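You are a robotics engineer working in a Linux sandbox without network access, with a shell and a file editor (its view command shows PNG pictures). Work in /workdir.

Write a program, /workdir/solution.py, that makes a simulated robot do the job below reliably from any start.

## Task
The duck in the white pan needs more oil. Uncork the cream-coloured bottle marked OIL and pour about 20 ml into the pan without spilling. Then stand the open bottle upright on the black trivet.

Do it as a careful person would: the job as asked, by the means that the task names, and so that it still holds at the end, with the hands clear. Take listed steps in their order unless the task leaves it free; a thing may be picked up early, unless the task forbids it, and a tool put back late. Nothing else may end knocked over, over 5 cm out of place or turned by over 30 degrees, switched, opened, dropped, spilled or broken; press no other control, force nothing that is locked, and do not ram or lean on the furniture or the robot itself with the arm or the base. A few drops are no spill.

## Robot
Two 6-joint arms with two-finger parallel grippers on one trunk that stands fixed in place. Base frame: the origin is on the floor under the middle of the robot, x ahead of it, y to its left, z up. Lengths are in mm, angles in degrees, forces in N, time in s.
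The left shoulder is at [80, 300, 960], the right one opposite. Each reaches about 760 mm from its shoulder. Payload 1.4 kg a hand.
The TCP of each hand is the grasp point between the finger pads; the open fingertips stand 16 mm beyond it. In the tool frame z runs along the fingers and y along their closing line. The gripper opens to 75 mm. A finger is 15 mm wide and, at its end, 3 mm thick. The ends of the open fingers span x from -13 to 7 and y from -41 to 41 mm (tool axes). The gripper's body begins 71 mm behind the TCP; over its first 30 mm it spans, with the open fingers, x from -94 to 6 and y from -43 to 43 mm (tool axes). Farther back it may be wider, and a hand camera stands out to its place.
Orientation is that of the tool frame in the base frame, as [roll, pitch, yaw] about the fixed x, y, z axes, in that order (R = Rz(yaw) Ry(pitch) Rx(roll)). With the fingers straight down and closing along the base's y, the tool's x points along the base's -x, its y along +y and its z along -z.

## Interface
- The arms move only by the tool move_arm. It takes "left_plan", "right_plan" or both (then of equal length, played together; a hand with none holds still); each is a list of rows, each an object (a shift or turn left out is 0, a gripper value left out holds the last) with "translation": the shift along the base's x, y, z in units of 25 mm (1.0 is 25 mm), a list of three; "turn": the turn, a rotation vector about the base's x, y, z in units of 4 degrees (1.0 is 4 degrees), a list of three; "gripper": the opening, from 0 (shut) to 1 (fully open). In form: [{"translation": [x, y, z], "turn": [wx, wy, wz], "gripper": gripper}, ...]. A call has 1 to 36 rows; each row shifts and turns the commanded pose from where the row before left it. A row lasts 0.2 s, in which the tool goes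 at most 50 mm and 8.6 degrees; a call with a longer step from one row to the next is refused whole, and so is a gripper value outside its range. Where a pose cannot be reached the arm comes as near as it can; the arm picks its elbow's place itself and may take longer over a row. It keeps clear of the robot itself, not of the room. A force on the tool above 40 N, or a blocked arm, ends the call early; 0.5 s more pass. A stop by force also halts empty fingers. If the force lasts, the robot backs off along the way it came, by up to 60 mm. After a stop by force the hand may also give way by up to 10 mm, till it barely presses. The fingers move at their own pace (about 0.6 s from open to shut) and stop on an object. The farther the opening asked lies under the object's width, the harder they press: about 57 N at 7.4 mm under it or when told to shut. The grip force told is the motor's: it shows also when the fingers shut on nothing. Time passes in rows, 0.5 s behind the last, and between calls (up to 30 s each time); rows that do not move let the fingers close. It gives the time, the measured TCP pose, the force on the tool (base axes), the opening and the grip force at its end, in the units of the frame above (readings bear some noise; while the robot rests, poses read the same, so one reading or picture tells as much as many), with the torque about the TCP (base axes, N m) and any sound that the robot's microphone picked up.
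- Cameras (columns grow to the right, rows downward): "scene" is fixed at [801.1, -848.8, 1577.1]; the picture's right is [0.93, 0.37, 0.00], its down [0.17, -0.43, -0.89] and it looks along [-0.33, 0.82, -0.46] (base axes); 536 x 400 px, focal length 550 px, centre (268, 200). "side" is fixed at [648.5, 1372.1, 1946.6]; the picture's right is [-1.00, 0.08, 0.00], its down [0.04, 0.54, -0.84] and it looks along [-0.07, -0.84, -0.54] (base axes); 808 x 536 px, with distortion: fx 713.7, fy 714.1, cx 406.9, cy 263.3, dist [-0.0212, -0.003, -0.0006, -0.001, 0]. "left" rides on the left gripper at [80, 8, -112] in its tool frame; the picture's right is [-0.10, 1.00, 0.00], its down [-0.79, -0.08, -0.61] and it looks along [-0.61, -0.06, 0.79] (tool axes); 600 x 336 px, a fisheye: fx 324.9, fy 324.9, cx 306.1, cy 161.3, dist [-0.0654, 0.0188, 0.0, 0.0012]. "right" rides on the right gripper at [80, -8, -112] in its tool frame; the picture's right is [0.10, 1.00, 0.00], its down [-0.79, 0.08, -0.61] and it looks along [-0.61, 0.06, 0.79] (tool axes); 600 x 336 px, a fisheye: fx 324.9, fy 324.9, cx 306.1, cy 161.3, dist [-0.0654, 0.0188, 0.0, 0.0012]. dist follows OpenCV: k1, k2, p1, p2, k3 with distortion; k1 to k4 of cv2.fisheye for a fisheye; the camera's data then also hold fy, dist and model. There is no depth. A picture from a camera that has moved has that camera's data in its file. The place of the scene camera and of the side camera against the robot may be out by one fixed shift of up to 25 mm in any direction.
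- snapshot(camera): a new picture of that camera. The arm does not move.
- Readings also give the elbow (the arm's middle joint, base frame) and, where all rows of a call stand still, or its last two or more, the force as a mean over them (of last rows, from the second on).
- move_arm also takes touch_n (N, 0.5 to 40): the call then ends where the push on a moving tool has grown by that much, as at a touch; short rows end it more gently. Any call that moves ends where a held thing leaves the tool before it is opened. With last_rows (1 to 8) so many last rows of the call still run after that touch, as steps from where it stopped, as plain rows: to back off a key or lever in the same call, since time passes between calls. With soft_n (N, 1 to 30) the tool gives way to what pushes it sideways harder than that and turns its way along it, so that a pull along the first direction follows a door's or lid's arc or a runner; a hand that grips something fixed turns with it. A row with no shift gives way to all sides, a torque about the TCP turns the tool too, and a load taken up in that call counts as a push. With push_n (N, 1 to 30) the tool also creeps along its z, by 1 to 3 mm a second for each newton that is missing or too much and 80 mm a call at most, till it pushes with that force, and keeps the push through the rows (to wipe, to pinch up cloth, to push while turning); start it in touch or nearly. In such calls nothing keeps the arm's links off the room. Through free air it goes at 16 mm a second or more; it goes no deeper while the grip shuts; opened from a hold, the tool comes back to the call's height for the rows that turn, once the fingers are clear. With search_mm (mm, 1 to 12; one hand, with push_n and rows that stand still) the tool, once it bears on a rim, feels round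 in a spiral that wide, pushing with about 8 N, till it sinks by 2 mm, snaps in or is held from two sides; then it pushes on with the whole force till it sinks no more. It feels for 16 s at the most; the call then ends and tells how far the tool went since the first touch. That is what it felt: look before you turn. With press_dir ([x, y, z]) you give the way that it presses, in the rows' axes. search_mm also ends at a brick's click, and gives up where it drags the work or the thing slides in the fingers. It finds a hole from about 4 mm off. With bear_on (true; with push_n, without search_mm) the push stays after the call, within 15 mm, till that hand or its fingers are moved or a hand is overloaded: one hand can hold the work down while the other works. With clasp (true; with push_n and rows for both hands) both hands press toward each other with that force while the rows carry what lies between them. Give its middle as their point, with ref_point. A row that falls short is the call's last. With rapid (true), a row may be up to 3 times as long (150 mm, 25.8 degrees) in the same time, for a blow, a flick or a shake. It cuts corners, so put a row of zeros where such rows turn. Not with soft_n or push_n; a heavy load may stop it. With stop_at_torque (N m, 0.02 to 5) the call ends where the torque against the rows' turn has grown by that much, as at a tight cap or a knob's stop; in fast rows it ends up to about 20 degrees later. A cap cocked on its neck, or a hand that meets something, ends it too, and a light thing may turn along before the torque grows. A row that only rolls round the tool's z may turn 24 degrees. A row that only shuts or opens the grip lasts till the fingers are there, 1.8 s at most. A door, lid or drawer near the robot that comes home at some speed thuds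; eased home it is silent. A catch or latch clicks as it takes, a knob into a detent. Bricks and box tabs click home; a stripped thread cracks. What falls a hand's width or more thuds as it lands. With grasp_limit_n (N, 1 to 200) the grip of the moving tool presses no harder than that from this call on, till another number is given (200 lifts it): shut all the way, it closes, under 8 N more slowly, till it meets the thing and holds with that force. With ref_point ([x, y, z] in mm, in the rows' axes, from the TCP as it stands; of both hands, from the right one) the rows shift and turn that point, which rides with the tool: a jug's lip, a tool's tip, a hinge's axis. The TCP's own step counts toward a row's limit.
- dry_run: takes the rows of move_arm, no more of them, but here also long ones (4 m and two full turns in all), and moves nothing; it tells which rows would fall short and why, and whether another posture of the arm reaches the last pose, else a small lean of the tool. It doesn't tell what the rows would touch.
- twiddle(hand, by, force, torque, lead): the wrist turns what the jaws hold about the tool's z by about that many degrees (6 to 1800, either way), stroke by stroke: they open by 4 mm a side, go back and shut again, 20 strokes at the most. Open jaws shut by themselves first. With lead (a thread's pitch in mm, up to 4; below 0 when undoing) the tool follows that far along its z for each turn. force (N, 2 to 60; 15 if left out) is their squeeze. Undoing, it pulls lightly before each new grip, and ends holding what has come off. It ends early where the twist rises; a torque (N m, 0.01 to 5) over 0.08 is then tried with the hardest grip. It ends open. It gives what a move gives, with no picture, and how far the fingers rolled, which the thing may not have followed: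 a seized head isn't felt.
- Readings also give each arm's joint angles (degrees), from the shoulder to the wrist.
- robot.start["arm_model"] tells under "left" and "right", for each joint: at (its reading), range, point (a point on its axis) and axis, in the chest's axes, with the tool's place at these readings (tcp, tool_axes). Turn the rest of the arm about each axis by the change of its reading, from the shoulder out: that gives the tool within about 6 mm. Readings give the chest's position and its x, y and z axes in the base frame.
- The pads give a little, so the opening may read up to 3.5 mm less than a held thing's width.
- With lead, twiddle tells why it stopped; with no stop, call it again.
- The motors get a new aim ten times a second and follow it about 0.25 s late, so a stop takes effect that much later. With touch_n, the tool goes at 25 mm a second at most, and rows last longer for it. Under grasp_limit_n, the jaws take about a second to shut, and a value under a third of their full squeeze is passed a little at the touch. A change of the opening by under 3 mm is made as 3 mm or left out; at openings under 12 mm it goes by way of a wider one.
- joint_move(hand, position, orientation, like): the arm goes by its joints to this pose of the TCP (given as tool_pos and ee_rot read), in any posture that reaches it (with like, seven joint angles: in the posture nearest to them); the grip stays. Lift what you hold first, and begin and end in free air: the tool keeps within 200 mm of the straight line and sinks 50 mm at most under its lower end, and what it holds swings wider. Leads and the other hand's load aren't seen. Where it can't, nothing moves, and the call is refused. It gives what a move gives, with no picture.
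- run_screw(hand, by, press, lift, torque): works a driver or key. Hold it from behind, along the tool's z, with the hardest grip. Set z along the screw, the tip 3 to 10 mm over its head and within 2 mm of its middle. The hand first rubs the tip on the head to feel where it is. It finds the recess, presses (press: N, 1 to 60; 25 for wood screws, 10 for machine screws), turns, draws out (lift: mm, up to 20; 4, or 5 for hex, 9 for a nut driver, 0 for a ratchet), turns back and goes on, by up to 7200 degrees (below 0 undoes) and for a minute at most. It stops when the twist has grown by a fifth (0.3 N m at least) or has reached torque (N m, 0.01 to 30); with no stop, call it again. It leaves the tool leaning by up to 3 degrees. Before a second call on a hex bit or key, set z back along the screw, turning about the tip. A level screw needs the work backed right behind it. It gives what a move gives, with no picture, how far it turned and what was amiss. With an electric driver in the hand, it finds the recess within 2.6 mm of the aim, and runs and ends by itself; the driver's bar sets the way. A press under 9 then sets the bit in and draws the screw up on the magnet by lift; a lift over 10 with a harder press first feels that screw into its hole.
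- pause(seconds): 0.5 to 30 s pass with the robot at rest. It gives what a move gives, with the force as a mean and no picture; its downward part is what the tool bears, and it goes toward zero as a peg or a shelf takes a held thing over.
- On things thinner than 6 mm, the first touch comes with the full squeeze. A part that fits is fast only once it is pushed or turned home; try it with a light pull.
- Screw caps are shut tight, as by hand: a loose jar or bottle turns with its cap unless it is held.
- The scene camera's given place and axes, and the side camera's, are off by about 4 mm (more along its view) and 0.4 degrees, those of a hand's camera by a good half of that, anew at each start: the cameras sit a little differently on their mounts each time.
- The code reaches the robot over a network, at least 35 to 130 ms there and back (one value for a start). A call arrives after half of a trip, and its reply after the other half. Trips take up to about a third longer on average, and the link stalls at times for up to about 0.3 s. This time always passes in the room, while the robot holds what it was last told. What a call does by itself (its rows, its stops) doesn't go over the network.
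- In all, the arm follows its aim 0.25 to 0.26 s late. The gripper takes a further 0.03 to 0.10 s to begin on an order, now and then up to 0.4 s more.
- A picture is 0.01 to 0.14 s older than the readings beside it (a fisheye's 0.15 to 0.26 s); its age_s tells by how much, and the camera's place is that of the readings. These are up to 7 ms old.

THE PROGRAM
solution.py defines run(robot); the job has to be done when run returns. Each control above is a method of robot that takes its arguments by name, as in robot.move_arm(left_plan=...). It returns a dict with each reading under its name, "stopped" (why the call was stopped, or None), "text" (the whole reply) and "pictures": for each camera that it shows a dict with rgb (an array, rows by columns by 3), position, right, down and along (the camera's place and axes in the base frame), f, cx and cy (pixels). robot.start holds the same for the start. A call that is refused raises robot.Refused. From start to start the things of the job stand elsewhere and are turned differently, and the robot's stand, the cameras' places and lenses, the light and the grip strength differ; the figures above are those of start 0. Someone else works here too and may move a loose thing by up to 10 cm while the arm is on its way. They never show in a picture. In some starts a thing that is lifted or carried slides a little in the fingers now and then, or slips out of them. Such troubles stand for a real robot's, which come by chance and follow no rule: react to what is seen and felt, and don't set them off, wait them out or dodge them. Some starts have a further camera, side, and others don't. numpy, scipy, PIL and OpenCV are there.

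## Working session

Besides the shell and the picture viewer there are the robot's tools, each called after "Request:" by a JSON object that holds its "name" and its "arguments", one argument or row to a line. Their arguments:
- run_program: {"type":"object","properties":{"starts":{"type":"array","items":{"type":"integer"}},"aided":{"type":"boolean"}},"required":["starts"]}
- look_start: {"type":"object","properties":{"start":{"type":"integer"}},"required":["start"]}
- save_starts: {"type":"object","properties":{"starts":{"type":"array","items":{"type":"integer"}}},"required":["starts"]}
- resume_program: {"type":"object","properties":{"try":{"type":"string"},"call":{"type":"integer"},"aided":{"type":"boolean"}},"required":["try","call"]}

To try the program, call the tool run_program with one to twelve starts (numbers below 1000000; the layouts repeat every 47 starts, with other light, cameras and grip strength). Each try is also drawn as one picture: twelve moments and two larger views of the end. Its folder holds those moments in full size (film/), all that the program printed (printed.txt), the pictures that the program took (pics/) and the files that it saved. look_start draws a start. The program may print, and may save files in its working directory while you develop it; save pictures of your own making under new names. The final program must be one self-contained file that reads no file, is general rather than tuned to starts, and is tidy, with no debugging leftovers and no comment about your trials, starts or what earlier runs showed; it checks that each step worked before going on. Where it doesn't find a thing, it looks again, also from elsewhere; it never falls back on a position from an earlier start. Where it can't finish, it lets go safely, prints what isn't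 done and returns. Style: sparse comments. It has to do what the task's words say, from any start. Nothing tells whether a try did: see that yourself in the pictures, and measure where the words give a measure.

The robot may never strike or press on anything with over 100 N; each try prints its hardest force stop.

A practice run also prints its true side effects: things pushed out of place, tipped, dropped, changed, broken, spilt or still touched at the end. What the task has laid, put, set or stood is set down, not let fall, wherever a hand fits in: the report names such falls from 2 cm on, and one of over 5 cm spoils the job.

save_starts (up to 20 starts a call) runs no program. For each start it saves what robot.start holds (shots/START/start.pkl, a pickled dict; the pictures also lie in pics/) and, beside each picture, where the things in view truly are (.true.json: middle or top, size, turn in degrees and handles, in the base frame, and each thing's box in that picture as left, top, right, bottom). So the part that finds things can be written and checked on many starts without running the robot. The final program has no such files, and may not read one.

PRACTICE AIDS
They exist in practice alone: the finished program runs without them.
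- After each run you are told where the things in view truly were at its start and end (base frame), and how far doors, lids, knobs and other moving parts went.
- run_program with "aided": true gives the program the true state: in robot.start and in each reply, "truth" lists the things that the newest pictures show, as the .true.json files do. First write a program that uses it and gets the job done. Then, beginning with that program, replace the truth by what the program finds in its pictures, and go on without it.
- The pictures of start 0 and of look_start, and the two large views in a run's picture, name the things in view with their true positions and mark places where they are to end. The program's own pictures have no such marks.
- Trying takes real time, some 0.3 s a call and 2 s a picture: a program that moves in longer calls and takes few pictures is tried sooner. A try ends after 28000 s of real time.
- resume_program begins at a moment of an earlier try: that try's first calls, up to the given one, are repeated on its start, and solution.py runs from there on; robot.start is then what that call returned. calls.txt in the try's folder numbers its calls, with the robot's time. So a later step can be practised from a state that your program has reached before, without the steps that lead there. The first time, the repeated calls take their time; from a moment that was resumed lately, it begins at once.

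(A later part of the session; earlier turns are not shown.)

View /workdir/runs/110_start1207/film.png

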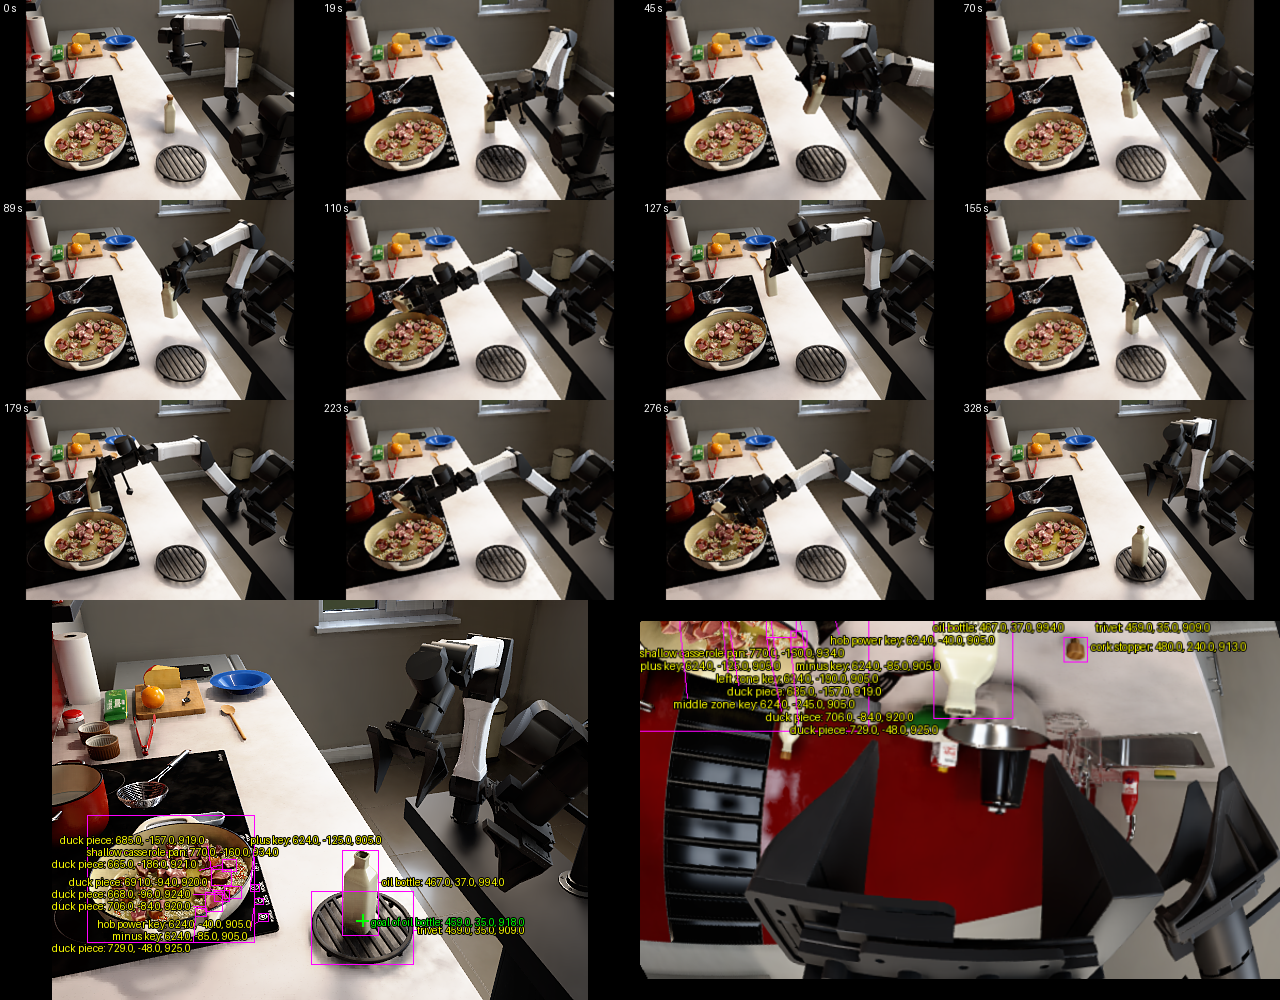

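View /workdir/runs/110_start1210/film.png

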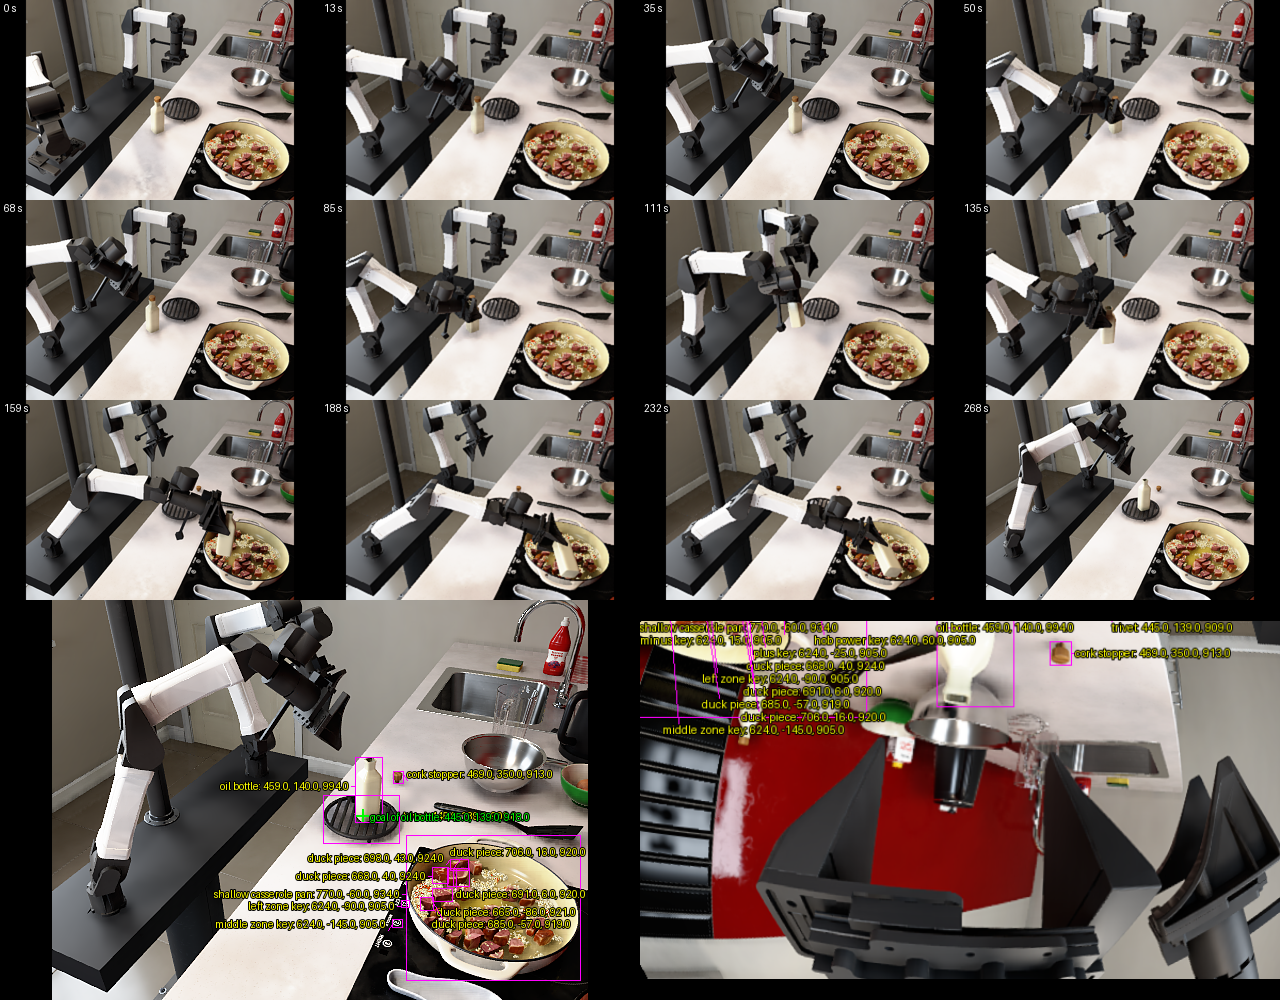

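```bash
cd /workdir; head -c 1500 runs/110_start1207/calls.txt; echo; ls runs/110_start1207/pics | wc -l; wc -l solution.py; cmp solution.py runs/110_start1207/solution.py && echo same; grep -n "^def \|^class \|^    def " solution.py
```

```text
1 1.2 s move_arm
2 1.3 s snapshot
3 1.4 s snapshot
4 4.7 s move_arm
5 4.8 s snapshot
6 7.4 s move_arm
7 7.5 s snapshot
8 10.2 s move_arm
9 11.2 s move_arm
10 11.3 s snapshot
11 13.4 s move_arm
12 14.3 s move_arm
13 14.4 s snapshot
14 16.7 s move_arm
15 17.9 s move_arm
16 19.3 s move_arm
17 19.4 s snapshot
18 21.0 s move_arm
19 22.0 s move_arm
20 23.0 s move_arm
21 23.1 s snapshot
22 25.1 s move_arm
23 25.1 s snapshot
24 26.1 s move_arm
25 27.9 s move_arm
26 32.1 s move_arm
27 33.5 s move_arm
28 34.5 s move_arm
29 39.1 s move_arm
30 40.9 s move_arm
31 41.9 s move_arm
32 41.9 s snapshot
33 44.0 s move_arm
34 45.0 s move_arm
35 45.1 s snapshot
36 46.9 s move_arm
37 47.9 s move_arm
38 48.0 s snapshot
39 49.7 s move_arm
40 51.0 s move_arm
41 52.0 s move_arm
42 54.6 s move_arm
43 57.2 s move_arm
44 59.8 s move_arm
45 62.4 s move_arm
46 65.8 s move_arm
47 69.6 s move_arm
48 69.7 s snapshot
49 71.7 s move_arm
50 73.4 s move_arm
51 74.2 s move_arm
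52 75.0 s move_arm
53 75.8 s move_arm
54 76.6 s move_arm
55 77.4 s move_arm
56 78.2 s move_arm
57 79.0 s move_arm
58 79.8 s move_arm
59 80.7 s move_arm
60 81.5 s move_arm
61 82.7 s move_arm
62 84.7 s move_arm
63 85.8 s move_arm
64 88.0 s move_arm
65 88.1 s snapshot
66 88.4 s snapshot
67 88.6 s snapshot
68 88.7 s snapshot
69 91.6 s move_arm
70 91.7 s snapshot
71 91.9 s snapshot
72 92.0 s snapshot
73 93.3 s move_arm
74 98.3 s move_arm
75 98.4 s snapshot
76 98.7 s snapshot
77 101.2 s move_arm
78 102.6 s move_arm
79 103.8 s move_arm
80 103.9 s s
652
1148 solution.py
same
33:class Trouble(Exception):
37:class Stopped(Trouble):
43:def unit(v):
47:def rotation(vector):
51:def rotvec(matrix):
55:def level(heading):
59:def bearing(v):
63:def lean(axis):
67:def hand_axes(heading, pitch, roll=0.0):
74:def hold(back, height, pitch, heading=0.0):
79:def compose(outer, inner):
83:def inverse(pose):
87:def approach(bottle, heading, stage):
92:def difference(start, end):
96:def apart(a, b):
100:class Chain:
106:    def __init__(self, start, hand):
116:    def forward(self, q):
127:    def solve(self, pose):
140:    def margin(self, *poses):
150:    def strain(self, q, force):
158:def ramp(x, low, high):
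162:def sample(image, pixels):
168:class View:
171:    def __init__(self, picture, hand=None, gap=None):
181:    def project(self, points):
194:    def sees(self, points):
210:    def colour(self):
217:    def tensor(self):
221:    def edge(self, pixels, normals):
228:    def woodiness(self):
240:def mount_error(view):
258:def surface(profile, aspect=1.0, power=2.0):
278:def outline(shapes, pose, view):
298:def support(shapes, pose, view):
308:def fit(shapes, pose, view, spread, widths=(4, 3, 2, 1.5, 1, 1), prior=None):
334:def cork_candidates(view, places, count):
340:    def total(half):
348:def grid(origin, first, second):
352:def plane(xs, ys, z):
356:def cork_of(pose):
360:def best_fit(shapes, starts, view, spread):
362:    def ranked(pairs, widths):
371:def bottle_starts(view, corks, axes, yaws=(0,), ranges=(1,), leans=(0,)):
377:def search_bottle(view):
386:def across(view, reach, step):
391:def snapped(view, shapes, starts, reach, count):
403:def measure_corked(view, guess, reach, yaws=(0,), twist=1):
410:def measure_close(view, shapes, guess):
416:def measure_open(view, guess):
421:def measure_held(view, guess):
436:def find_disc(view, feature, radius, skirt, places):
453:def find_round(view, feature, radius, skirt, region):
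464:def find_trivet(view, near=None):
470:def find_pan(view):
476:def measure_rim(view, guess):
493:def clutter(view, spot):
505:def change(first, second):
517:def flicker(views, bottle):
526:def yellowing(before, after, rim):
544:def steps_of(path, marks):
549:class Arms:
552:    def __init__(self, robot):
558:    def pose(self, hand):
562:    def joints(self, hand):
565:    def gap(self, hand):
568:    def look(self, camera):
575:    def wait(self, seconds):
578:    def play(self, paths, marks, **options):
587:    def follow(self, paths, pace, rest):
595:    def shift(self, pace=1.0, rest=0, **moves):
600:    def go(self, pace=1.0, exact=False, **targets):
610:    def swing(self, **targets):
620:    def strain(self, hand, force):
623:    def grip(self, hand, opening):
627:    def lower(self, hand, depth):
642:class Job:
645:    def __init__(self, robot):
656:    def vantage(self, hand, place, back, height=1110):
665:    def survey(self):
674:    def home_in(self, hand, bottle, aim, measure, tolerance):
687:    def find_bottle(self):
701:    def take_bottle(self):
710:    def ease(self, bottle, heading):
717:    def sight(self, view, guess):
720:    def grasp(self, bottle, heading):
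732:    def pick_up(self, bottle, heading):
753:    def withdraw(self, bottle, heading):
758:    def holding(self, width=37):
762:    def check_hold(self):
772:    def held_well(self, slide):
778:    def secure(self, slide=10):
786:    def regrip(self):
791:    def take_again(self, bottle, heading):
795:    def bottle(self):
798:    def upright(self, heading):
802:    def over(self, foot, height):
807:    def lower_bottle(self):
812:    def release_bottle(self):
821:    def stand_on_counter(self):
833:    def uncork(self):
851:    def pinch(self, deeper):
873:    def pull(self):
902:    def release_cork(self):
907:    def put_cork_down(self):
936:    def find_pan(self):
951:    def over_pan(self, tilt, spot):
961:    def tilt(self):
964:    def roll(self, angle):
973:    def watch(self, before=None):
982:    def pour(self):
994:    def tip_over_pan(self, slide):
1020:    def dose(self):
1050:    def find_trivet(self):
1068:    def miss(self, bottle, camera="left", standing=True):
1078:    def land(self):
1106:    def stand_on_trivet(self):
1126:    def let_go(self):
1135:def run(robot):
```

```bash
cd /workdir; sed -n 640,1148p solution.py
```

```text
# ---------------------------------------------------------------- the job

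class Job:
    """The right hand holds the bottle; the left draws the cork and lends its camera."""

    def __init__(self, robot):
        self.arms = Arms(robot)
        self.cameras = [name for name in robot.start["pictures"] if name not in self.arms.chain]
        self.trivet = self.pan = None
        self.rim = None  # the middle of the pan's rim in the right arm's readings
        self.held = None  # the bottle's pose in the right hand
        self.cork = None  # the corked bottle's pose in the left hand
        self.stance = None  # the bottle's pose as the right arm read it while it stood on the counter
        self.skew = 0.0  # how much farther the right hand is rolled than it reads
        self.open = self.poured = False

    def vantage(self, hand, place, back, height=1110):
        """A pose from which the hand's camera looks down on a place."""
        chain = self.arms.chain[hand]
        outward = 1 if hand == "right" else -1
        headings = bearing(place - chain.shoulder) + outward * np.array([0, 15, 30, 45])
        poses = [(place * [1, 1, 0] - back * level(heading) + height * UP, hand_axes(heading, pitch))
                 for pitch in (58, 54, 50, 44) for heading in headings]
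        return next((pose for pose in poses if chain.margin(pose) > 9), poses[-4])

    def survey(self):
        """Note where the fixed cameras see the trivet and the pan; gives the places where they see the bottle."""
        views = [self.arms.look(name) for name in self.cameras]
        trivets = [place for score, place in map(find_trivet, views) if score > 0.6]
        pans = [place for score, place in map(find_pan, views) if score > 0.7]
        self.trivet = np.mean(trivets, 0) if trivets else self.trivet
        self.pan = np.mean(pans, 0) if pans else self.pan
        return [pose[0] for score, pose in sorted(map(search_bottle, views), key=lambda found: -found[0]) if score > 0.3]

    def home_in(self, hand, bottle, aim, measure, tolerance):
        """Move to aim(bottle) and look, till the hand is where it should be; gives the bottle as last seen."""
        for attempt in range(4):
            self.arms.go(0.6, True, **{hand: aim(bottle)})
            score, bottle = measure(self.arms.look(hand), bottle)
            if score < 0.4:
                break
            if np.linalg.norm(aim(bottle)[0] - self.arms.pose(hand)[0]) < tolerance + 1.5 * attempt:
                return bottle
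        return None

    # ------------------------------------------------------------ taking and setting down the bottle

    def find_bottle(self):
        arms = self.arms
        elsewhere = [(np.array([470, y, 0]), 1160) for y in (-150, 50, -350)]
        for place, height in [(place, 1110) for place in self.survey()] + elsewhere:
            for _ in range(3):
                arms.swing(right=self.vantage("right", place, 150, height))
                score, bottle = search_bottle(arms.look("right"))
                if score < 0.33:
                    break
                if apart(bottle[0], place) < 50 and height == 1110:
                    return bottle
                place, height = bottle[0], 1110
        raise Trouble("the bottle was not found")

    def take_bottle(self):
        for _ in range(5):
            place, axes = self.find_bottle()
            yaw = bearing(axes[:, 0])
            bottle = place, rotation(yaw * UP)
            if self.grasp(bottle, max(yaw + np.arange(0, 360, 90), key=lambda heading: self.ease(bottle, heading))):
                return
        raise Trouble("the bottle could not be taken")

    def ease(self, bottle, heading):
        chain = self.arms.chain["right"]
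        if level(heading) @ unit(bottle[0] - chain.shoulder) < 0.3:
            return -100
        over_trivet = self.trivet is not None and apart(bottle[0] - 130 * level(heading), self.trivet) < TRIVET_RADIUS + 35
        return chain.margin(*(approach(bottle, heading, stage) for stage in (OVER, BEFORE, NEAR, GRIP))) - 20 * over_trivet

    def sight(self, view, guess):
        return measure_open(view, guess) if self.open else measure_corked(view, guess, 50, (0, 90), 4)

    def grasp(self, bottle, heading):
        arms = self.arms
        arms.go(right=approach(bottle, heading, OVER))
        if self.sight(arms.look("right"), bottle)[0] < 0.4:
            return False
        seen = self.home_in("right", bottle, lambda seen: approach(seen, heading, BEFORE), self.sight, 15)
        if seen is None:
            arms.go(0.6, right=approach(bottle, heading, OVER))
            return False
        arms.go(0.6, True, right=approach(seen, heading, NEAR))
        return self.pick_up(seen, heading)

    def pick_up(self, bottle, heading):
        """With the open hand at the standing bottle: grip and lift it, or else withdraw."""
        arms = self.arms
        seen = self.home_in("right", bottle, lambda seen: approach(seen, heading, GRIP),
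                            lambda view, guess: measure_close(view, BOTTLE, guess), 4)
        if seen and 39 < arms.grip("right", 0) < 52:
            self.held = inverse(hold(*GRIP, 90 * (arms.gap("right") > 45.7)))
            self.check_hold()
            self.stance = self.bottle()
            self.skew = np.degrees((UP - self.stance[1][:, 2]) @ arms.pose("right")[1][:, 1])
            with suppress(Stopped):
                arms.play({"right": arms.strain("right", UP)}, [0, BOTTLE_WEIGHT])
                arms.shift(0.5, right=(90 * UP, np.zeros(3)))
                if self.holding():
                    return True
            self.lower_bottle()
            self.held = None
        arms.grip("right", 75)
        self.withdraw(seen or bottle, heading)
        return False

    def withdraw(self, bottle, heading):
        for stage in (NEAR, BEFORE, OVER):
            place, axes = approach(bottle, heading, stage)
            self.arms.go(0.6, right=(np.r_[place[:2], max(place[2], self.arms.pose("right")[0][2])], axes))

    def holding(self, width=37):
        """Whether the right hand has the bottle by its body, or by any part over the given width."""
        return self.held is not None and self.arms.gap("right") > width

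    def check_hold(self):
        """See how the bottle sits in the hand."""
        if not self.holding(15):
            raise Trouble("the bottle has slipped out of the hand")
        if not self.holding():
            self.held = compose(self.held, ((inverse(self.held)[0][2] - NECK_HEIGHT) * UP, np.eye(3)))
        score, held = measure_held(self.arms.look("right"), self.held)
        if score > 0.35:
            self.held = held

    def held_well(self, slide):
        """Whether it has slid no more than this, and the oil will miss the lower finger and be seen."""
        self.check_hold()
        x, _, z = self.held[0] + LIP_HEIGHT * self.held[1][:, 2]
        return inverse(self.held)[0][2] < GRIP[1] + slide and 0.93 * z - x > 40 and 80 - x < 1.51 * (z + 112)

    def secure(self, slide=10):
        """Take the bottle, or grip it anew if it sits badly."""
        if not self.holding(15):
            self.arms.grip("right", 75)
            self.take_bottle()
        elif not self.held_well(slide):
            self.regrip()

    def regrip(self):
        bottle, heading = self.stand_on_counter()
        if not self.pick_up(bottle, heading):
            self.take_again(bottle, heading)

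    def take_again(self, bottle, heading):
        if not any(self.grasp(bottle, heading) for _ in range(4)):
            raise Trouble("the bottle could not be gripped anew")

    def bottle(self):
        return compose(self.arms.pose("right"), self.held)

    def upright(self, heading):
        """The axes that the right arm reads for the truly upright bottle, with the hand at this heading."""
        return rotation((heading - bearing(self.stance[1] @ self.held[1][2])) * UP) @ self.stance[1]

    def over(self, foot, height):
        """The hand's pose with the bottle upright, this high over a place."""
        heading, sag = bearing(foot - self.arms.chain["right"].shoulder), self.stance[0][2] - COUNTER_Z
        return compose((foot + (sag + height) * UP, self.upright(heading)), inverse(self.held))

    def lower_bottle(self):
        if self.holding(15):
            with suppress(Stopped):
                self.arms.lower("right", 130)

    def release_bottle(self):
        """Let go of the bottle that stands; gives its pose and the hand's heading."""
        arms = self.arms
        arms.play({"right": arms.strain("right", -UP)}, [0, 0.4 * BOTTLE_WEIGHT])
        heading = bearing(arms.pose("right")[1][:, 2])
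        bottle, self.held = (self.bottle()[0], self.upright(heading)), None
        arms.grip("right", 75)
        return bottle, heading

    def stand_on_counter(self):
        foot = np.r_[self.stance[0][:2], COUNTER_Z]
        if self.trivet is not None:
            foot[1] = min(foot[1], self.trivet[1] - 2 * TRIVET_RADIUS)
        self.arms.go(0.8, right=self.over(foot, 110))
        with suppress(Stopped):
            self.arms.go(0.6, True, right=self.over(foot, 25))
        self.lower_bottle()
        return self.release_bottle()

    # ------------------------------------------------------------ the cork

    def uncork(self):
        arms = self.arms
        low = {hand: arms.pose(hand) for hand in arms.chain if arms.pose(hand)[0][2] < 1000}
        if low:
            arms.go(**{hand: (place * [1, 1, 0] + 1030 * UP, axes) for hand, (place, axes) in low.items()})
        station = np.array([400.0, -90, 1178]), rotation(29 * level(235))  # where both arms pull with little friction
        for deeper in (0, 2, 0, 4, -2, 2):
            self.secure()
            with suppress(Stopped):
                arms.go(1, True, right=compose(station, hold(GRIP[0], GRIP[1] - CORK_HEIGHT, GRIP[2], 94)))
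            if not self.holding():
                continue
            self.open = self.pinch(deeper) and self.pull()
            if self.open:
                return self.put_cork_down()
            self.release_cork()
        raise Trouble("the cork could not be drawn")

    def pinch(self, deeper):
        """Take hold of the cork, with the left hand squarely opposite the right."""
        arms, bottle = self.arms, self.bottle()
        opposite = bearing(self.held[1][2]) + 180

        def aim(back):
            grip = hold(PINCH[0] - deeper + back, PINCH[1] + back / 8 - deeper / 2, PINCH[2], opposite)
            return lambda bottle: compose(bottle, grip)

        arms.swing(left=aim(150)(bottle))
        bottle = self.home_in("left", bottle, aim(80), lambda view, guess: measure_corked(view, guess, 60), 12)
        bottle = bottle and self.home_in("left", bottle, aim(25), lambda view, guess: measure_close(view, CORKED, guess), 5)
        if not bottle:
            return False
        target = aim(0)(bottle)
        for tolerance in (3, 4, 5):
            arms.go(0.5, True, left=target)
            if np.linalg.norm(arms.pose("left")[0] - target[0]) < tolerance:
                self.cork = compose(inverse(arms.pose("left")), bottle)
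                return 20 < arms.grip("left", 0) < 30
        return False

    def pull(self):
        """Tug the hands apart, harder each time, in such a way that the soft wrists stay as they are."""
        arms, slack, taut = self.arms, 4, False
        axis = compose(arms.pose("left"), self.cork)[1][:, 2]
        start = {hand: arms.pose(hand)[0] for hand in arms.chain}
        strains = {"left": arms.strain("left", axis), "right": arms.strain("right", -self.bottle()[1][:, 2])}
        # Both hands also rise with the pull, so that the bottle's recoil stays clear of the counter.
        paths = {hand: lambda n, strain=strain: (strain(n)[0] + n * UP, strain(n)[1]) for hand, strain in strains.items()}
        for force in range(10, 47, 2):
            rise = np.linspace(slack, force, np.clip(force // 4, 5, 7))
            try:
                if not taut:
                    arms.play(paths, [0, slack / 2, slack])
                arms.play(paths, np.r_[rise, force, rise[::-1]], rapid=force > 34)
                taut = True
            except Stopped:
                taut = False
            left, right = (arms.pose(hand)[0] - start[hand] for hand in ("left", "right"))
            gripping = arms.gap("left") > 18 and self.holding()
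            if "pop" in arms.reading["text"] or gripping and (left - right) @ axis > 30:
                return True
            if not gripping:
                break
            if not taut:
                arms.shift(0.5, **dict.fromkeys(start, (-(left + right) / 2, np.zeros(3))))
        if taut:
            arms.play(paths, [slack, slack / 2, 0])
        return False

    def release_cork(self):
        self.cork = None
        self.arms.grip("left", 75)
        self.arms.shift(0.6, left=(40 * UP - 80 * self.arms.pose("left")[1][:, 2], np.zeros(3)))

    def put_cork_down(self):
        """Stand the cork on a bare spot of the counter, left of the trivet."""
        arms = self.arms
        if self.holding():
            arms.go(0.7, right=(np.array([430.0, -190, 1085]), hand_axes(40, GRIP[2])))
        with suppress(Stopped):
            anchor = self.stance[0] * [1, 1, 0] + [0, 200, TRIVET_Z] if self.trivet is None else self.trivet
            arms.swing(left=self.vantage("left", anchor + [20, 170, 0], 180))
            view = arms.look("left")
            score, seen = find_trivet(view, self.trivet)
            if score > 0.6:
                anchor = self.trivet = seen
            spots = [anchor + [x, y, COUNTER_Z - TRIVET_Z] for y in (200, 240, 280) for x in (10, 40, 70)]
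            spot = min(spots, key=lambda spot: max(clutter(view, spot), 0.03))
            spot[2] = max(COUNTER_Z, spot[2])
            axes = hand_axes(bearing(spot - arms.chain["left"].shoulder), PINCH[2] + 2)
            arms.go(left=(spot + 120 * UP, axes))
            arms.go(0.5, True, left=(spot + 68 * UP, axes))
            if arms.gap("left") > 18:
                arms.lower("left", 110)
        if arms.gap("left") < 18:
            print("The cork has slipped out of the hand.")
        self.cork = None
        arms.grip("left", 60)
        arms.shift(0.5, left=(80 * UP - 30 * arms.pose("left")[1][:, 2], np.zeros(3)))
        arms.grip("left", 75)

    # ------------------------------------------------------------ pouring

    def find_pan(self):
        """Look for the pan with the fixed cameras and, while its place is unknown, with the left hand's."""
        arms = self.arms
        pans = [place for score, place in (find_pan(arms.look(name)) for name in self.cameras) if score > 0.45]
        if pans and (self.pan is None or min(apart(place, self.pan) for place in pans) > 30):
            self.pan = np.mean(pans, 0)
        for y in (-100, -300, 100):
            if self.pan is None:
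                arms.swing(left=self.vantage("left", np.array([800, y, 0]), 580, 1180))
                score, place = find_pan(arms.look("left"))
                self.pan = np.r_[place[:2], PAN_RIM_Z] if score > 0.55 else None
        if self.pan is None:
            raise Trouble("the pan was not found")
        self.rim = self.pan + (self.stance[0][2] - COUNTER_Z) * UP

    def over_pan(self, tilt, spot):
        """The hand's pose with the tilted bottle at a spot's height over the rim and its lip, once level, over that spot."""
        spot, tipped = self.rim + spot, np.radians(min(tilt, FIRST_TILT))
        z = spot[2] + 25 * np.sin(tipped) + self.held[0][0] * np.cos(tipped)
        shoulder = self.arms.chain["right"].shoulder * [1, 1, 0]
        heading, pitch = bearing(spot - shoulder), GRIP[2] - 4
        reach = min(apart(spot, shoulder), STEADY_REACH - max(z - 1050, 0))
        lip = hand_axes(heading - 8, pitch, -90) @ (self.held[0] + LIP_HEIGHT * self.held[1][:, 2])
        return shoulder + reach * level(heading) - lip * [1, 1, 0] + z * UP, hand_axes(heading - 8, pitch, self.skew - tilt)

    def tilt(self):
        return lean(self.bottle()[1][:, 2]) + self.skew

    def roll(self, angle):
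        arms = self.arms
        place, axes = arms.pose("right")
        try:
            arms.play({"right": lambda s: (np.zeros(3), rotation(-s * axes[:, 2]))}, [0, angle, angle])
        except Stopped:  # the hand sags after a stop
            arms.go(0.5, right=(place, axes @ rotation(-angle * UP)))
            arms.wait(1)

    def watch(self, before=None):
        """How much stirs under the lip, whether the pan has got more oil since a picture before, and the last picture."""
        views = []
        for _ in range(5):
            views.append(self.arms.look("right"))
            time.sleep(0.05)
        wetter = before is not None and yellowing(before, views[-1], self.rim) > 0.06
        return np.median(flicker(views, self.bottle())), wetter, views[-1]

    def pour(self):
        self.find_trivet()
        for slide in (10, 14, 14, 18, 18, 18):
            with suppress(Stopped):
                self.secure(slide)
                self.tip_over_pan(slide)
                if not self.poured:
                    self.regrip()
            if self.poured:
                return
        raise Trouble("the bottle could not be held steady over the pan")

    def tip_over_pan(self, slide):
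        arms = self.arms
        self.find_pan()
        arms.go(0.8, right=self.over_pan(0, NEAR_SIDE + 10 * UP))
        if not self.held_well(slide):
            return
        self.find_pan()
        arms.go(0.6, right=self.over_pan(0, NEAR_SIDE))
        spot = NEAR_SIDE
        try:
            arms.follow({"right": lambda s: self.over_pan(FIRST_TILT * s, NEAR_SIDE)}, 0.6, 2)
            if not self.held_well(slide):
                return
            score, rim = measure_rim(arms.look("right"), self.rim)
            self.rim = rim if score > 0.35 else self.rim
            spot = WIDE_SPOT if apart(self.rim + WIDE_SPOT, arms.chain["right"].shoulder) < STEADY_REACH - 8 else NEAR_SPOT
            for above in (15, 6, 0):  # coming from above, the joints' friction helps to carry the arm
                place, axes = self.over_pan(FIRST_TILT, spot + above * UP)
                shift, turn = difference(arms.pose("right"), (place, axes))
                arms.shift(0.4, 1, right=(shift - np.clip(shift[2], 0, 8) * UP, turn))
            if self.held_well(slide):
                self.dose()
        finally:
            top, up_first = self.tilt(), np.array([3, 3, 0.8])
            arms.follow({"right": lambda s: self.over_pan(top * (1 - s), spot + (ASIDE - spot) * s ** up_first)}, 1, 0)

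    def dose(self):
        """Tip the bottle little by little till oil shows, then to the angle beyond the first drops that lets out the dose."""
        arms, first = self.arms, None
        stir, _, view = self.watch()
        stirs = [stir]
        while self.tilt() < 105:
            self.roll(0.5)
            stir, wetter, view = self.watch(view)
            stream, dripped = np.clip(3 * np.median(stirs), 10, 14), first is not None
            stirs.append(stir)
            if not (wetter or stir > stream):
                first = None
            elif not dripped:
                first = self.tilt()
            if wetter or dripped and stir > stream:
                full = first + DOSE_TILT * arms.gap("right") / 46  # lying on its narrow side, it gives less a degree
                self.roll(full - self.tilt())
                end = arms.reading["t"] + DOSE_TIME
                if full - self.tilt() > 0.7:
                    self.roll(full - self.tilt())
                stir, wetter, view = self.watch(view)
                if wetter or stir > stream:
                    self.poured = True
                    arms.wait(0.5)
                    return time.sleep(max(0, end - arms.reading["t"]))
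                first = None
        raise Trouble("no oil came")

    # ------------------------------------------------------------ the trivet

    def find_trivet(self):
        """Look at the trivet with the left hand's camera, going elsewhere if it is not in view."""
        arms = self.arms
        known = [] if self.trivet is None else [self.trivet]
        for place in known + [np.array([450, y, TRIVET_Z]) for y in (150, 0, 300, -150)]:
            for _ in range(2):
                pose = self.vantage("left", place + [0, 50, 0], 180)
                if np.linalg.norm(arms.pose("left")[0] - pose[0]) > 40:
                    arms.swing(left=pose)
                score, seen = find_trivet(arms.look("left"), place)
                if score < 0.6:
                    break
                if apart(seen, place) < 60:
                    self.trivet = seen
                    return
                place = seen
        raise Trouble("the trivet was not found")

    def miss(self, bottle, camera="left", standing=True):
        """The level way from the bottle's foot to the trivet's middle, and whether the camera sees the bottle."""
        view = self.arms.look(camera)
        found, trivet = find_trivet(view, self.trivet)
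        score, seen = measure_open(view, bottle)
        foot = (seen if score > 0.3 else bottle)[0]
        if standing and score > 0.3:  # the trivet's plane tells the distance better than the bottle's size
            foot = view.eye + (foot - view.eye) * (trivet - view.eye)[2] / (foot - view.eye)[2]
        return (trivet - foot) * [1, 1, 0] if found > 0.5 else None, score > 0.3

    def land(self):
        """Bring the bottle down on the trivet; gives whether it may be let go."""
        arms = self.arms
        outward = (self.trivet - arms.chain["right"].shoulder) * [1, 1, 0]
        short = unit(outward) * np.clip(np.linalg.norm(outward) - 660, 0, 40)  # the arm's reach ends there
        foot = np.r_[self.trivet[:2], TRIVET_Z] - short
        arms.go(right=self.over(foot, 100))
        self.check_hold()
        for attempt in range(4):
            with suppress(Trouble):
                arms.go(0.6, True, right=self.over(foot, 25))
            if not self.holding():
                self.lower_bottle()
                return True
            miss, _ = self.miss(self.bottle(), standing=False)
            if miss is None or np.linalg.norm(miss) > 80:
                break
            if np.linalg.norm(miss - short) < 30 + 10 * attempt:
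                self.lower_bottle()
                miss, _ = self.miss(self.bottle())
                if miss is None or np.linalg.norm(miss) < 50 or not self.holding():
                    return True
                arms.go(0.6, right=self.over(foot, 45))
            foot = foot + miss - short
        arms.go(0.6, right=self.over(foot, 100))
        arms.go(right=self.over(foot - [0, 220, 0], 100))
        return False

    def stand_on_trivet(self):
        for _ in range(4):
            self.check_hold()
            self.find_trivet()
            try:
                if not self.land():
                    continue
            except Stopped:
                continue
            bottle, heading = self.release_bottle()
            self.withdraw(bottle, heading)
            sights = [self.miss(bottle, camera) for camera in self.arms.chain]
            misses = [np.linalg.norm(miss) for miss, seen in sights if miss is not None and seen]
            if not misses:
                raise Trouble("the bottle is not seen standing on the trivet")
            if min(misses) < TRIVET_RADIUS - 30:
                return
            self.take_again(bottle, heading)
        raise Trouble("the bottle could not be brought onto the trivet")

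    def let_go(self):
        """Set down whatever the hands still hold."""
        if self.cork is not None:
            (self.put_cork_down if self.open else self.release_cork)()
        if self.holding(15):
            self.check_hold()
            self.withdraw(*self.stand_on_counter())


def run(robot):
    job = Job(robot)
    steps = [("uncork the bottle", job.uncork), ("pour the oil", job.pour),
             ("stand the bottle on the trivet", job.stand_on_trivet)]
    try:
        while steps:
            steps[0][1]()
            steps.pop(0)
    except (Trouble, robot.Refused) as trouble:
        print("Not done: %s (%s)." % (", ".join(name for name, _ in steps), trouble))
        try:
            job.let_go()
        except (Trouble, robot.Refused) as trouble:
            print("The hands could not be emptied (%s)." % trouble)
```

```bash
cd /workdir; sed -n 1,32p solution.py; ls runs/110_start1207/pics | grep png | tr '\n' ' ' | head -c 6000
```

```text
"""Uncork the oil bottle, pour about 20 ml into the pan, stand the bottle on the trivet.

Lengths are in mm and angles in degrees, in the base frame. A pose is (position, rotation matrix).
"""
import time
from contextlib import suppress
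from functools import cached_property
from itertools import product

import cv2
import numpy as np
from scipy.ndimage import gaussian_filter, maximum_filter, minimum_filter
from scipy.spatial.transform import Rotation

UP = np.array([0.0, 0.0, 1.0])
COUNTER_Z = 900.0
TRIVET_Z, TRIVET_RADIUS = 918.0, 90.0
PAN_RIM_Z, PAN_RADIUS, PAN_DEPTH = 963.0, 150.0, 54.0
NECK_HEIGHT, LIP_HEIGHT, CORK_HEIGHT = 136.0, 152.0, 161.0  # over the bottle's foot
BOTTLE_WEIGHT = 3.0  # N
# Grips on the standing bottle: (TCP short of its axis, TCP over its foot, pitch of the fingers).
GRIP = 6.0, 87.0, 14.0  # as low as leaves the lip in view of the hand's camera
PINCH = 1.5, 167.5, 42.0  # on the cork, with the fingertips just over the lip
OVER, BEFORE, NEAR = (90, 205, 40), (62, 155, 31), (30, 114, 20)  # the way to GRIP
# From the middle of the pan's rim: where the hand's camera has the rim in view, where the hand is out of the
# way of what spatters, and two spots where the oil falls beside the duck.
NEAR_SIDE, ASIDE, WIDE_SPOT, NEAR_SPOT = np.array([[-70.0, -55, 50], [-200, -60, 120], [-23, 5, 40], [-37, -47, 40]])
STEADY_REACH = 728.0  # of the lip from the shoulder; a stretched arm is unsteady
FIRST_TILT = 76.0  # no oil comes yet
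DOSE_TILT, DOSE_TIME = 4.9, 2.0  # 20 ml run out at this tilt beyond the first drops in this many seconds


000_left.png 000_right.png 000_scene.png 000_side.png 002_scene.png 003_side.png 005_right.png 008_right.png 011_right.png 015_right.png 020_right.png 024_right.png 027_right.png 038_left.png 042_left.png 045_left.png 059_left.png 079_left.png 080_right.png 081_scene.png 082_side.png 084_right.png 085_scene.png 086_side.png 090_right.png 091_right.png 096_right.png 097_right.png 098_right.png 099_right.png 100_right.png 101_right.png 103_right.png 104_right.png 105_right.png 106_right.png 107_right.png 109_right.png 110_right.png 111_right.png 112_right.png 113_right.png 116_right.png 117_right.png 118_right.png 119_right.png 120_right.png 122_right.png 123_right.png 124_right.png 125_right.png 126_right.png 128_right.png 129_right.png 130_right.png 131_right.png 132_right.png 134_right.png 135_right.png 137_right.png 138_right.png 139_right.png 141_right.png 142_right.png 143_right.png 144_right.png 145_right.png 147_right.png 148_right.png 149_right.png 150_right.png 151_right.png 156_right.png 157_scene.png 158_side.png 160_right.png 161_scene.png 162_side.png 165_right.png 182_right.png 189_right.png 191_right.png 196_right.png 199_right.png 201_right.png 205_right.png 206_scene.png 207_side.png 209_right.png 210_scene.png 211_side.png 214_right.png 215_right.png 220_right.png 221_right.png 222_right.png 223_right.png 224_right.png 225_right.png 227_right.png 228_right.png 229_right.png 230_right.png 231_right.png 233_right.png 234_right.png 235_right.png 236_right.png 237_right.png 242_right.png 243_right.png 244_right.png 245_right.png 246_right.png 248_right.png 249_right.png 250_right.png 251_right.png 252_right.png 254_right.png 255_right.png 256_right.png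 257_right.png 258_right.png 260_right.png 261_right.png 262_right.png 263_right.png 264_right.png 266_right.png 267_right.png 268_right.png 269_right.png 270_right.png 272_right.png 273_right.png 274_right.png 275_right.png 276_right.png 279_right.png 280_right.png 281_right.png 282_right.png 283_right.png 285_right.png 286_right.png 287_right.png 288_right.png 289_right.png 291_right.png 292_right.png 293_right.png 294_right.png 295_right.png 297_right.png 298_right.png 299_right.png 300_right.png 301_right.png 303_right.png 304_right.png 305_right.png 306_right.png 307_right.png 309_right.png 310_right.png 311_right.png 312_right.png 313_right.png 316_right.png 317_right.png 318_right.png 319_right.png 320_right.png 322_right.png 323_right.png 324_right.png 325_right.png 326_right.png 330_right.png 331_right.png 332_right.png 333_right.png 334_right.png 336_right.png 337_right.png 338_right.png 339_right.png 340_right.png 342_right.png 343_right.png 344_right.png 345_right.png 346_right.png 349_right.png 350_right.png 351_right.png 352_right.png 353_right.png 355_right.png 356_right.png 357_right.png 358_right.png 359_right.png 361_right.png 362_right.png 363_right.png 364_right.png 365_right.png 367_right.png 368_right.png 369_right.png 370_right.png 371_right.png 373_right.png 374_right.png 375_right.png 376_right.png 377_right.png 382_right.png 383_right.png 384_right.png 385_right.png 386_right.png 388_right.png 389_right.png 390_right.png 391_right.png 392_right.png 396_right.png 397_right.png 398_right.png 399_right.png 400_right.png 402_right.png 403_right.png 404_right.png 405_right.png 406_right.png 408_right.png 409_right.png 410_right.png 411_right.png 412_right.png 417_right.png 418_right.png 419_right.png 420_right.png 421_right.png 423_right.png 424_right.png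 425_right.png 426_right.png 427_right.png 431_right.png 432_right.png 433_right.png 434_right.png 435_right.png 437_right.png 438_right.png 439_right.png 440_right.png 441_right.png 443_right.png 445_right.png 446_right.png 447_right.png 448_right.png 450_right.png 451_right.png 452_right.png 453_right.png 454_right.png 456_right.png 457_right.png 458_right.png 459_right.png 460_right.png 462_right.png 463_right.png 464_right.png 465_right.png 466_right.png 468_right.png 469_right.png 470_right.png 471_right.png 472_right.png 474_right.png 475_right.png 476_right.png 477_right.png 478_right.png 482_right.png 484_right.png 485_right.png 486_right.png 487_right.png 489_right.png 490_right.png 491_right.png 492_right.png 493_right.png 495_right.png 496_right.png 497_right.png 498_right.png 499_right.png 501_right.png 502_right.png 503_right.png 504_right.png 505_right.png 510_right.png 511_right.png 512_right.png 513_right.png 514_right.png 518_right.png 519_left.png 521_right.png 524_left.png 531_left.png 538_left.png 539_right.png 
```

```bash
cd /workdir; sed -n 74,160p runs/110_start1207/calls.txt | tr '\n' ';'; echo; sed -n 544,640p solution.py; cat runs/110_start1207/pics/151_right.json
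```

```text
74 98.3 s move_arm;75 98.4 s snapshot;76 98.7 s snapshot;77 101.2 s move_arm;78 102.6 s move_arm;79 103.8 s move_arm;80 103.9 s snapshot;81 104.1 s snapshot;82 104.3 s snapshot;83 104.4 s snapshot;84 104.6 s snapshot;85 104.7 s snapshot;86 105.9 s move_arm;87 106.0 s snapshot;88 106.2 s snapshot;89 106.3 s snapshot;90 106.5 s snapshot;91 106.6 s snapshot;92 107.8 s move_arm;93 107.9 s snapshot;94 108.1 s snapshot;95 108.2 s snapshot;96 108.4 s snapshot;97 108.5 s snapshot;98 109.7 s move_arm;99 109.8 s snapshot;100 109.9 s snapshot;101 110.1 s snapshot;102 110.2 s snapshot;103 110.4 s snapshot;104 111.6 s move_arm;105 111.7 s snapshot;106 111.8 s snapshot;107 111.9 s snapshot;108 112.1 s snapshot;109 112.2 s snapshot;110 113.5 s move_arm;111 113.6 s snapshot;112 113.7 s snapshot;113 113.9 s snapshot;114 114.0 s snapshot;115 114.2 s snapshot;116 115.3 s move_arm;117 115.4 s snapshot;118 115.6 s snapshot;119 115.7 s snapshot;120 115.9 s snapshot;121 116.0 s snapshot;122 117.3 s move_arm;123 117.4 s snapshot;124 117.5 s snapshot;125 117.7 s snapshot;126 117.8 s snapshot;127 118.0 s snapshot;128 119.2 s move_arm;129 119.3 s snapshot;130 119.4 s snapshot;131 119.6 s snapshot;132 119.7 s snapshot;133 119.9 s snapshot;134 121.6 s move_arm;135 123.3 s move_arm;136 126.9 s move_arm;137 127.0 s snapshot;138 127.2 s snapshot;139 127.4 s snapshot;140 129.4 s move_arm;141 129.5 s snapshot;142 129.8 s snapshot;143 129.9 s snapshot;144 131.1 s move_arm;145 136.1 s move_arm;146 136.2 s snapshot;147 139.4 s move_arm;148 141.9 s move_arm;149 143.9 s move_arm;150 144.9 s move_arm;151 145.7 s move_arm;152 146.4 s move_arm;153 147.2 s move_arm;154 148.0 s move_arm;155 148.8 s move_arm;156 149.6 s move_arm;157 150.4 s move_arm;158 151.6 s move_arm;159 153.0 s move_arm;160 154.0 s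 move_arm;
def steps_of(path, marks):
    poses = [path(mark) for mark in marks]
    return list(map(difference, poses, poses[1:]))


class Arms:
    """Moves by the measured pose, so that sag and friction are made up for."""

    def __init__(self, robot):
        self.robot, self.reading = robot, robot.start
        self.chain = {hand: Chain(robot.start, hand) for hand in ("left", "right")}
        self.mount = {hand: mount_error(View(robot.start["pictures"][hand], self.pose(hand), self.gap(hand)))
                      for hand in self.chain}

    def pose(self, hand):
        return (np.array(self.reading[hand + "_tool_pos"]),
                Rotation.from_euler("xyz", self.reading[hand + "_ee_rot"], degrees=True).as_matrix())

    def joints(self, hand):
        return np.array(self.reading[hand + "_joint angles"])[Chain.JOINTS]

    def gap(self, hand):
        return self.reading[hand + "_finger_gap"]

    def look(self, camera):
        picture = self.robot.snapshot(camera=camera)["pictures"][camera]
        if camera not in self.chain:
            return View(picture)
        picture["position"] = picture["position"] + self.pose(camera)[1] @ self.mount[camera]
        return View(picture, self.pose(camera), self.gap(camera))

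    def wait(self, seconds):
        self.reading = self.robot.pause(seconds=seconds)

    def play(self, paths, marks, **options):
        """Step the command along paths (hand: function from a mark to a pose), a row from mark to mark."""
        plans = {hand + "_plan": [{"translation": (shift / 25).tolist(), "turn": (turn / 4).tolist()}
                                  for shift, turn in steps_of(path, marks)] for hand, path in paths.items()}
        for first in range(0, len(marks) - 1, 36):
            self.reading = self.robot.move_arm(**{key: rows[first:first + 36] for key, rows in plans.items()}, **options)
            if self.reading["stopped"]:
                raise Stopped("a move was %s" % self.reading["stopped"])

    def follow(self, paths, pace, rest):
        """Play paths from 0 to 1 with a soft start and end."""
        size = 8 / pace * max(max(np.linalg.norm(shift) / 40, np.linalg.norm(turn) / 7)
                              for path in paths.values() for shift, turn in steps_of(path, np.linspace(0, 1, 9)))
        count = 1 if size < 0.35 else int(np.ceil(size + 1.5))
        shares = np.minimum(np.minimum(np.arange(1, count + 1), np.arange(count, 0, -1)), 2.5)
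        self.play(paths, np.r_[0, np.cumsum(shares) / shares.sum(), np.ones(rest)])

    def shift(self, pace=1.0, rest=0, **moves):
        """Shift and turn the commanded poses, hand=(shift, turn)."""
        self.follow({hand: lambda s, move=move: (s * move[0], rotation(s * move[1]))
                     for hand, move in moves.items()}, pace, rest)

    def go(self, pace=1.0, exact=False, **targets):
        """Move straight to the poses, hand=pose; with exact, correct what is left and come to rest."""
        for attempt in range(4 if exact else 1):
            errors = {hand: difference(self.pose(hand), target) for hand, target in targets.items()}
            if attempt and all(np.linalg.norm(shift) < 3 and np.linalg.norm(turn) < 1 for shift, turn in errors.values()):
                break
            self.shift(pace, rest=int(exact), **errors)
        if exact and any(np.linalg.norm(self.pose(hand)[0] - target[0]) > 15 for hand, target in targets.items()):
            raise Trouble("a hand did not get where it should")

    def swing(self, **targets):
        """Move to the poses by turning the joints evenly, which keeps them off their limits."""
        paths = {}
        for hand, target in targets.items():
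            chain, start, end = self.chain[hand], self.joints(hand), self.chain[hand].solve(target)
            if end is None:
                raise Trouble("a pose is out of reach")
            paths[hand] = lambda s, chain=chain, start=start, end=end: chain.forward(start + s * (end - start))[0]
        self.follow(paths, 1.0, 1)

    def strain(self, hand, force):
        return self.chain[hand].strain(self.joints(hand), force)

    def grip(self, hand, opening):
        self.reading = self.robot.move_arm(**{hand + "_plan": [{"gripper": opening / 75}, {"translation": [0, 0, 0]}]})
        return self.gap(hand)

    def lower(self, hand, depth):
        """Go down in small steps till the hand no longer follows."""
        start, axes = self.pose(hand)
        heights = [start[2]]
        while start[2] - heights[-1] < depth:
            shift, turn = difference(self.pose(hand), (start, axes))
            self.shift(**{hand: (np.r_[0.7 * shift[:2], -6], 0.7 * turn)})
            heights.append(self.pose(hand)[0][2])
            if len(heights) > 4 and heights[-4] - heights[-1] < 6:
                return
        raise Trouble("nothing was met on the way down")


# ---------------------------------------------------------------- the job
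{"position": [633.1, -298.9, 1107.4], "right": [-0.1803, 0.0828, -0.9801], "down": [-0.6501, 0.7378, 0.1819], "along": [0.7381, 0.67, -0.0792], "f": 324.9, "cx": 306.1, "cy": 161.3, "fy": 324.9, "dist": [-0.0654, 0.0188, 0.0, 0.0012], "model": "fisheye", "age_s": 0.208}
```

```bash
cd /workdir; cat > dev/t90.py <<'E'
import cv2,numpy as np,sys
d=sys.argv[1]; ids=sys.argv[2:]
ims=[]
for i in ids:
    import glob
    f=glob.glob(f'runs/{d}/pics/{int(i):03d}_*.png')[0]
    im=cv2.resize(cv2.imread(f),(600,336)); cv2.putText(im,f.split('/')[-1],(5,20),0,0.6,(0,255,0),2); ims.append(im)
while len(ims)%3: ims.append(np.zeros_like(ims[0]))
cv2.imwrite('dev/v.png',np.vstack([np.hstack(ims[i:i+3]) for i in range(0,len(ims),3)]))
E
python dev/t90.py 110_start1207 91 96 126 145 151 156 160 220 300 400 505 514
```

```text
(no output)
```

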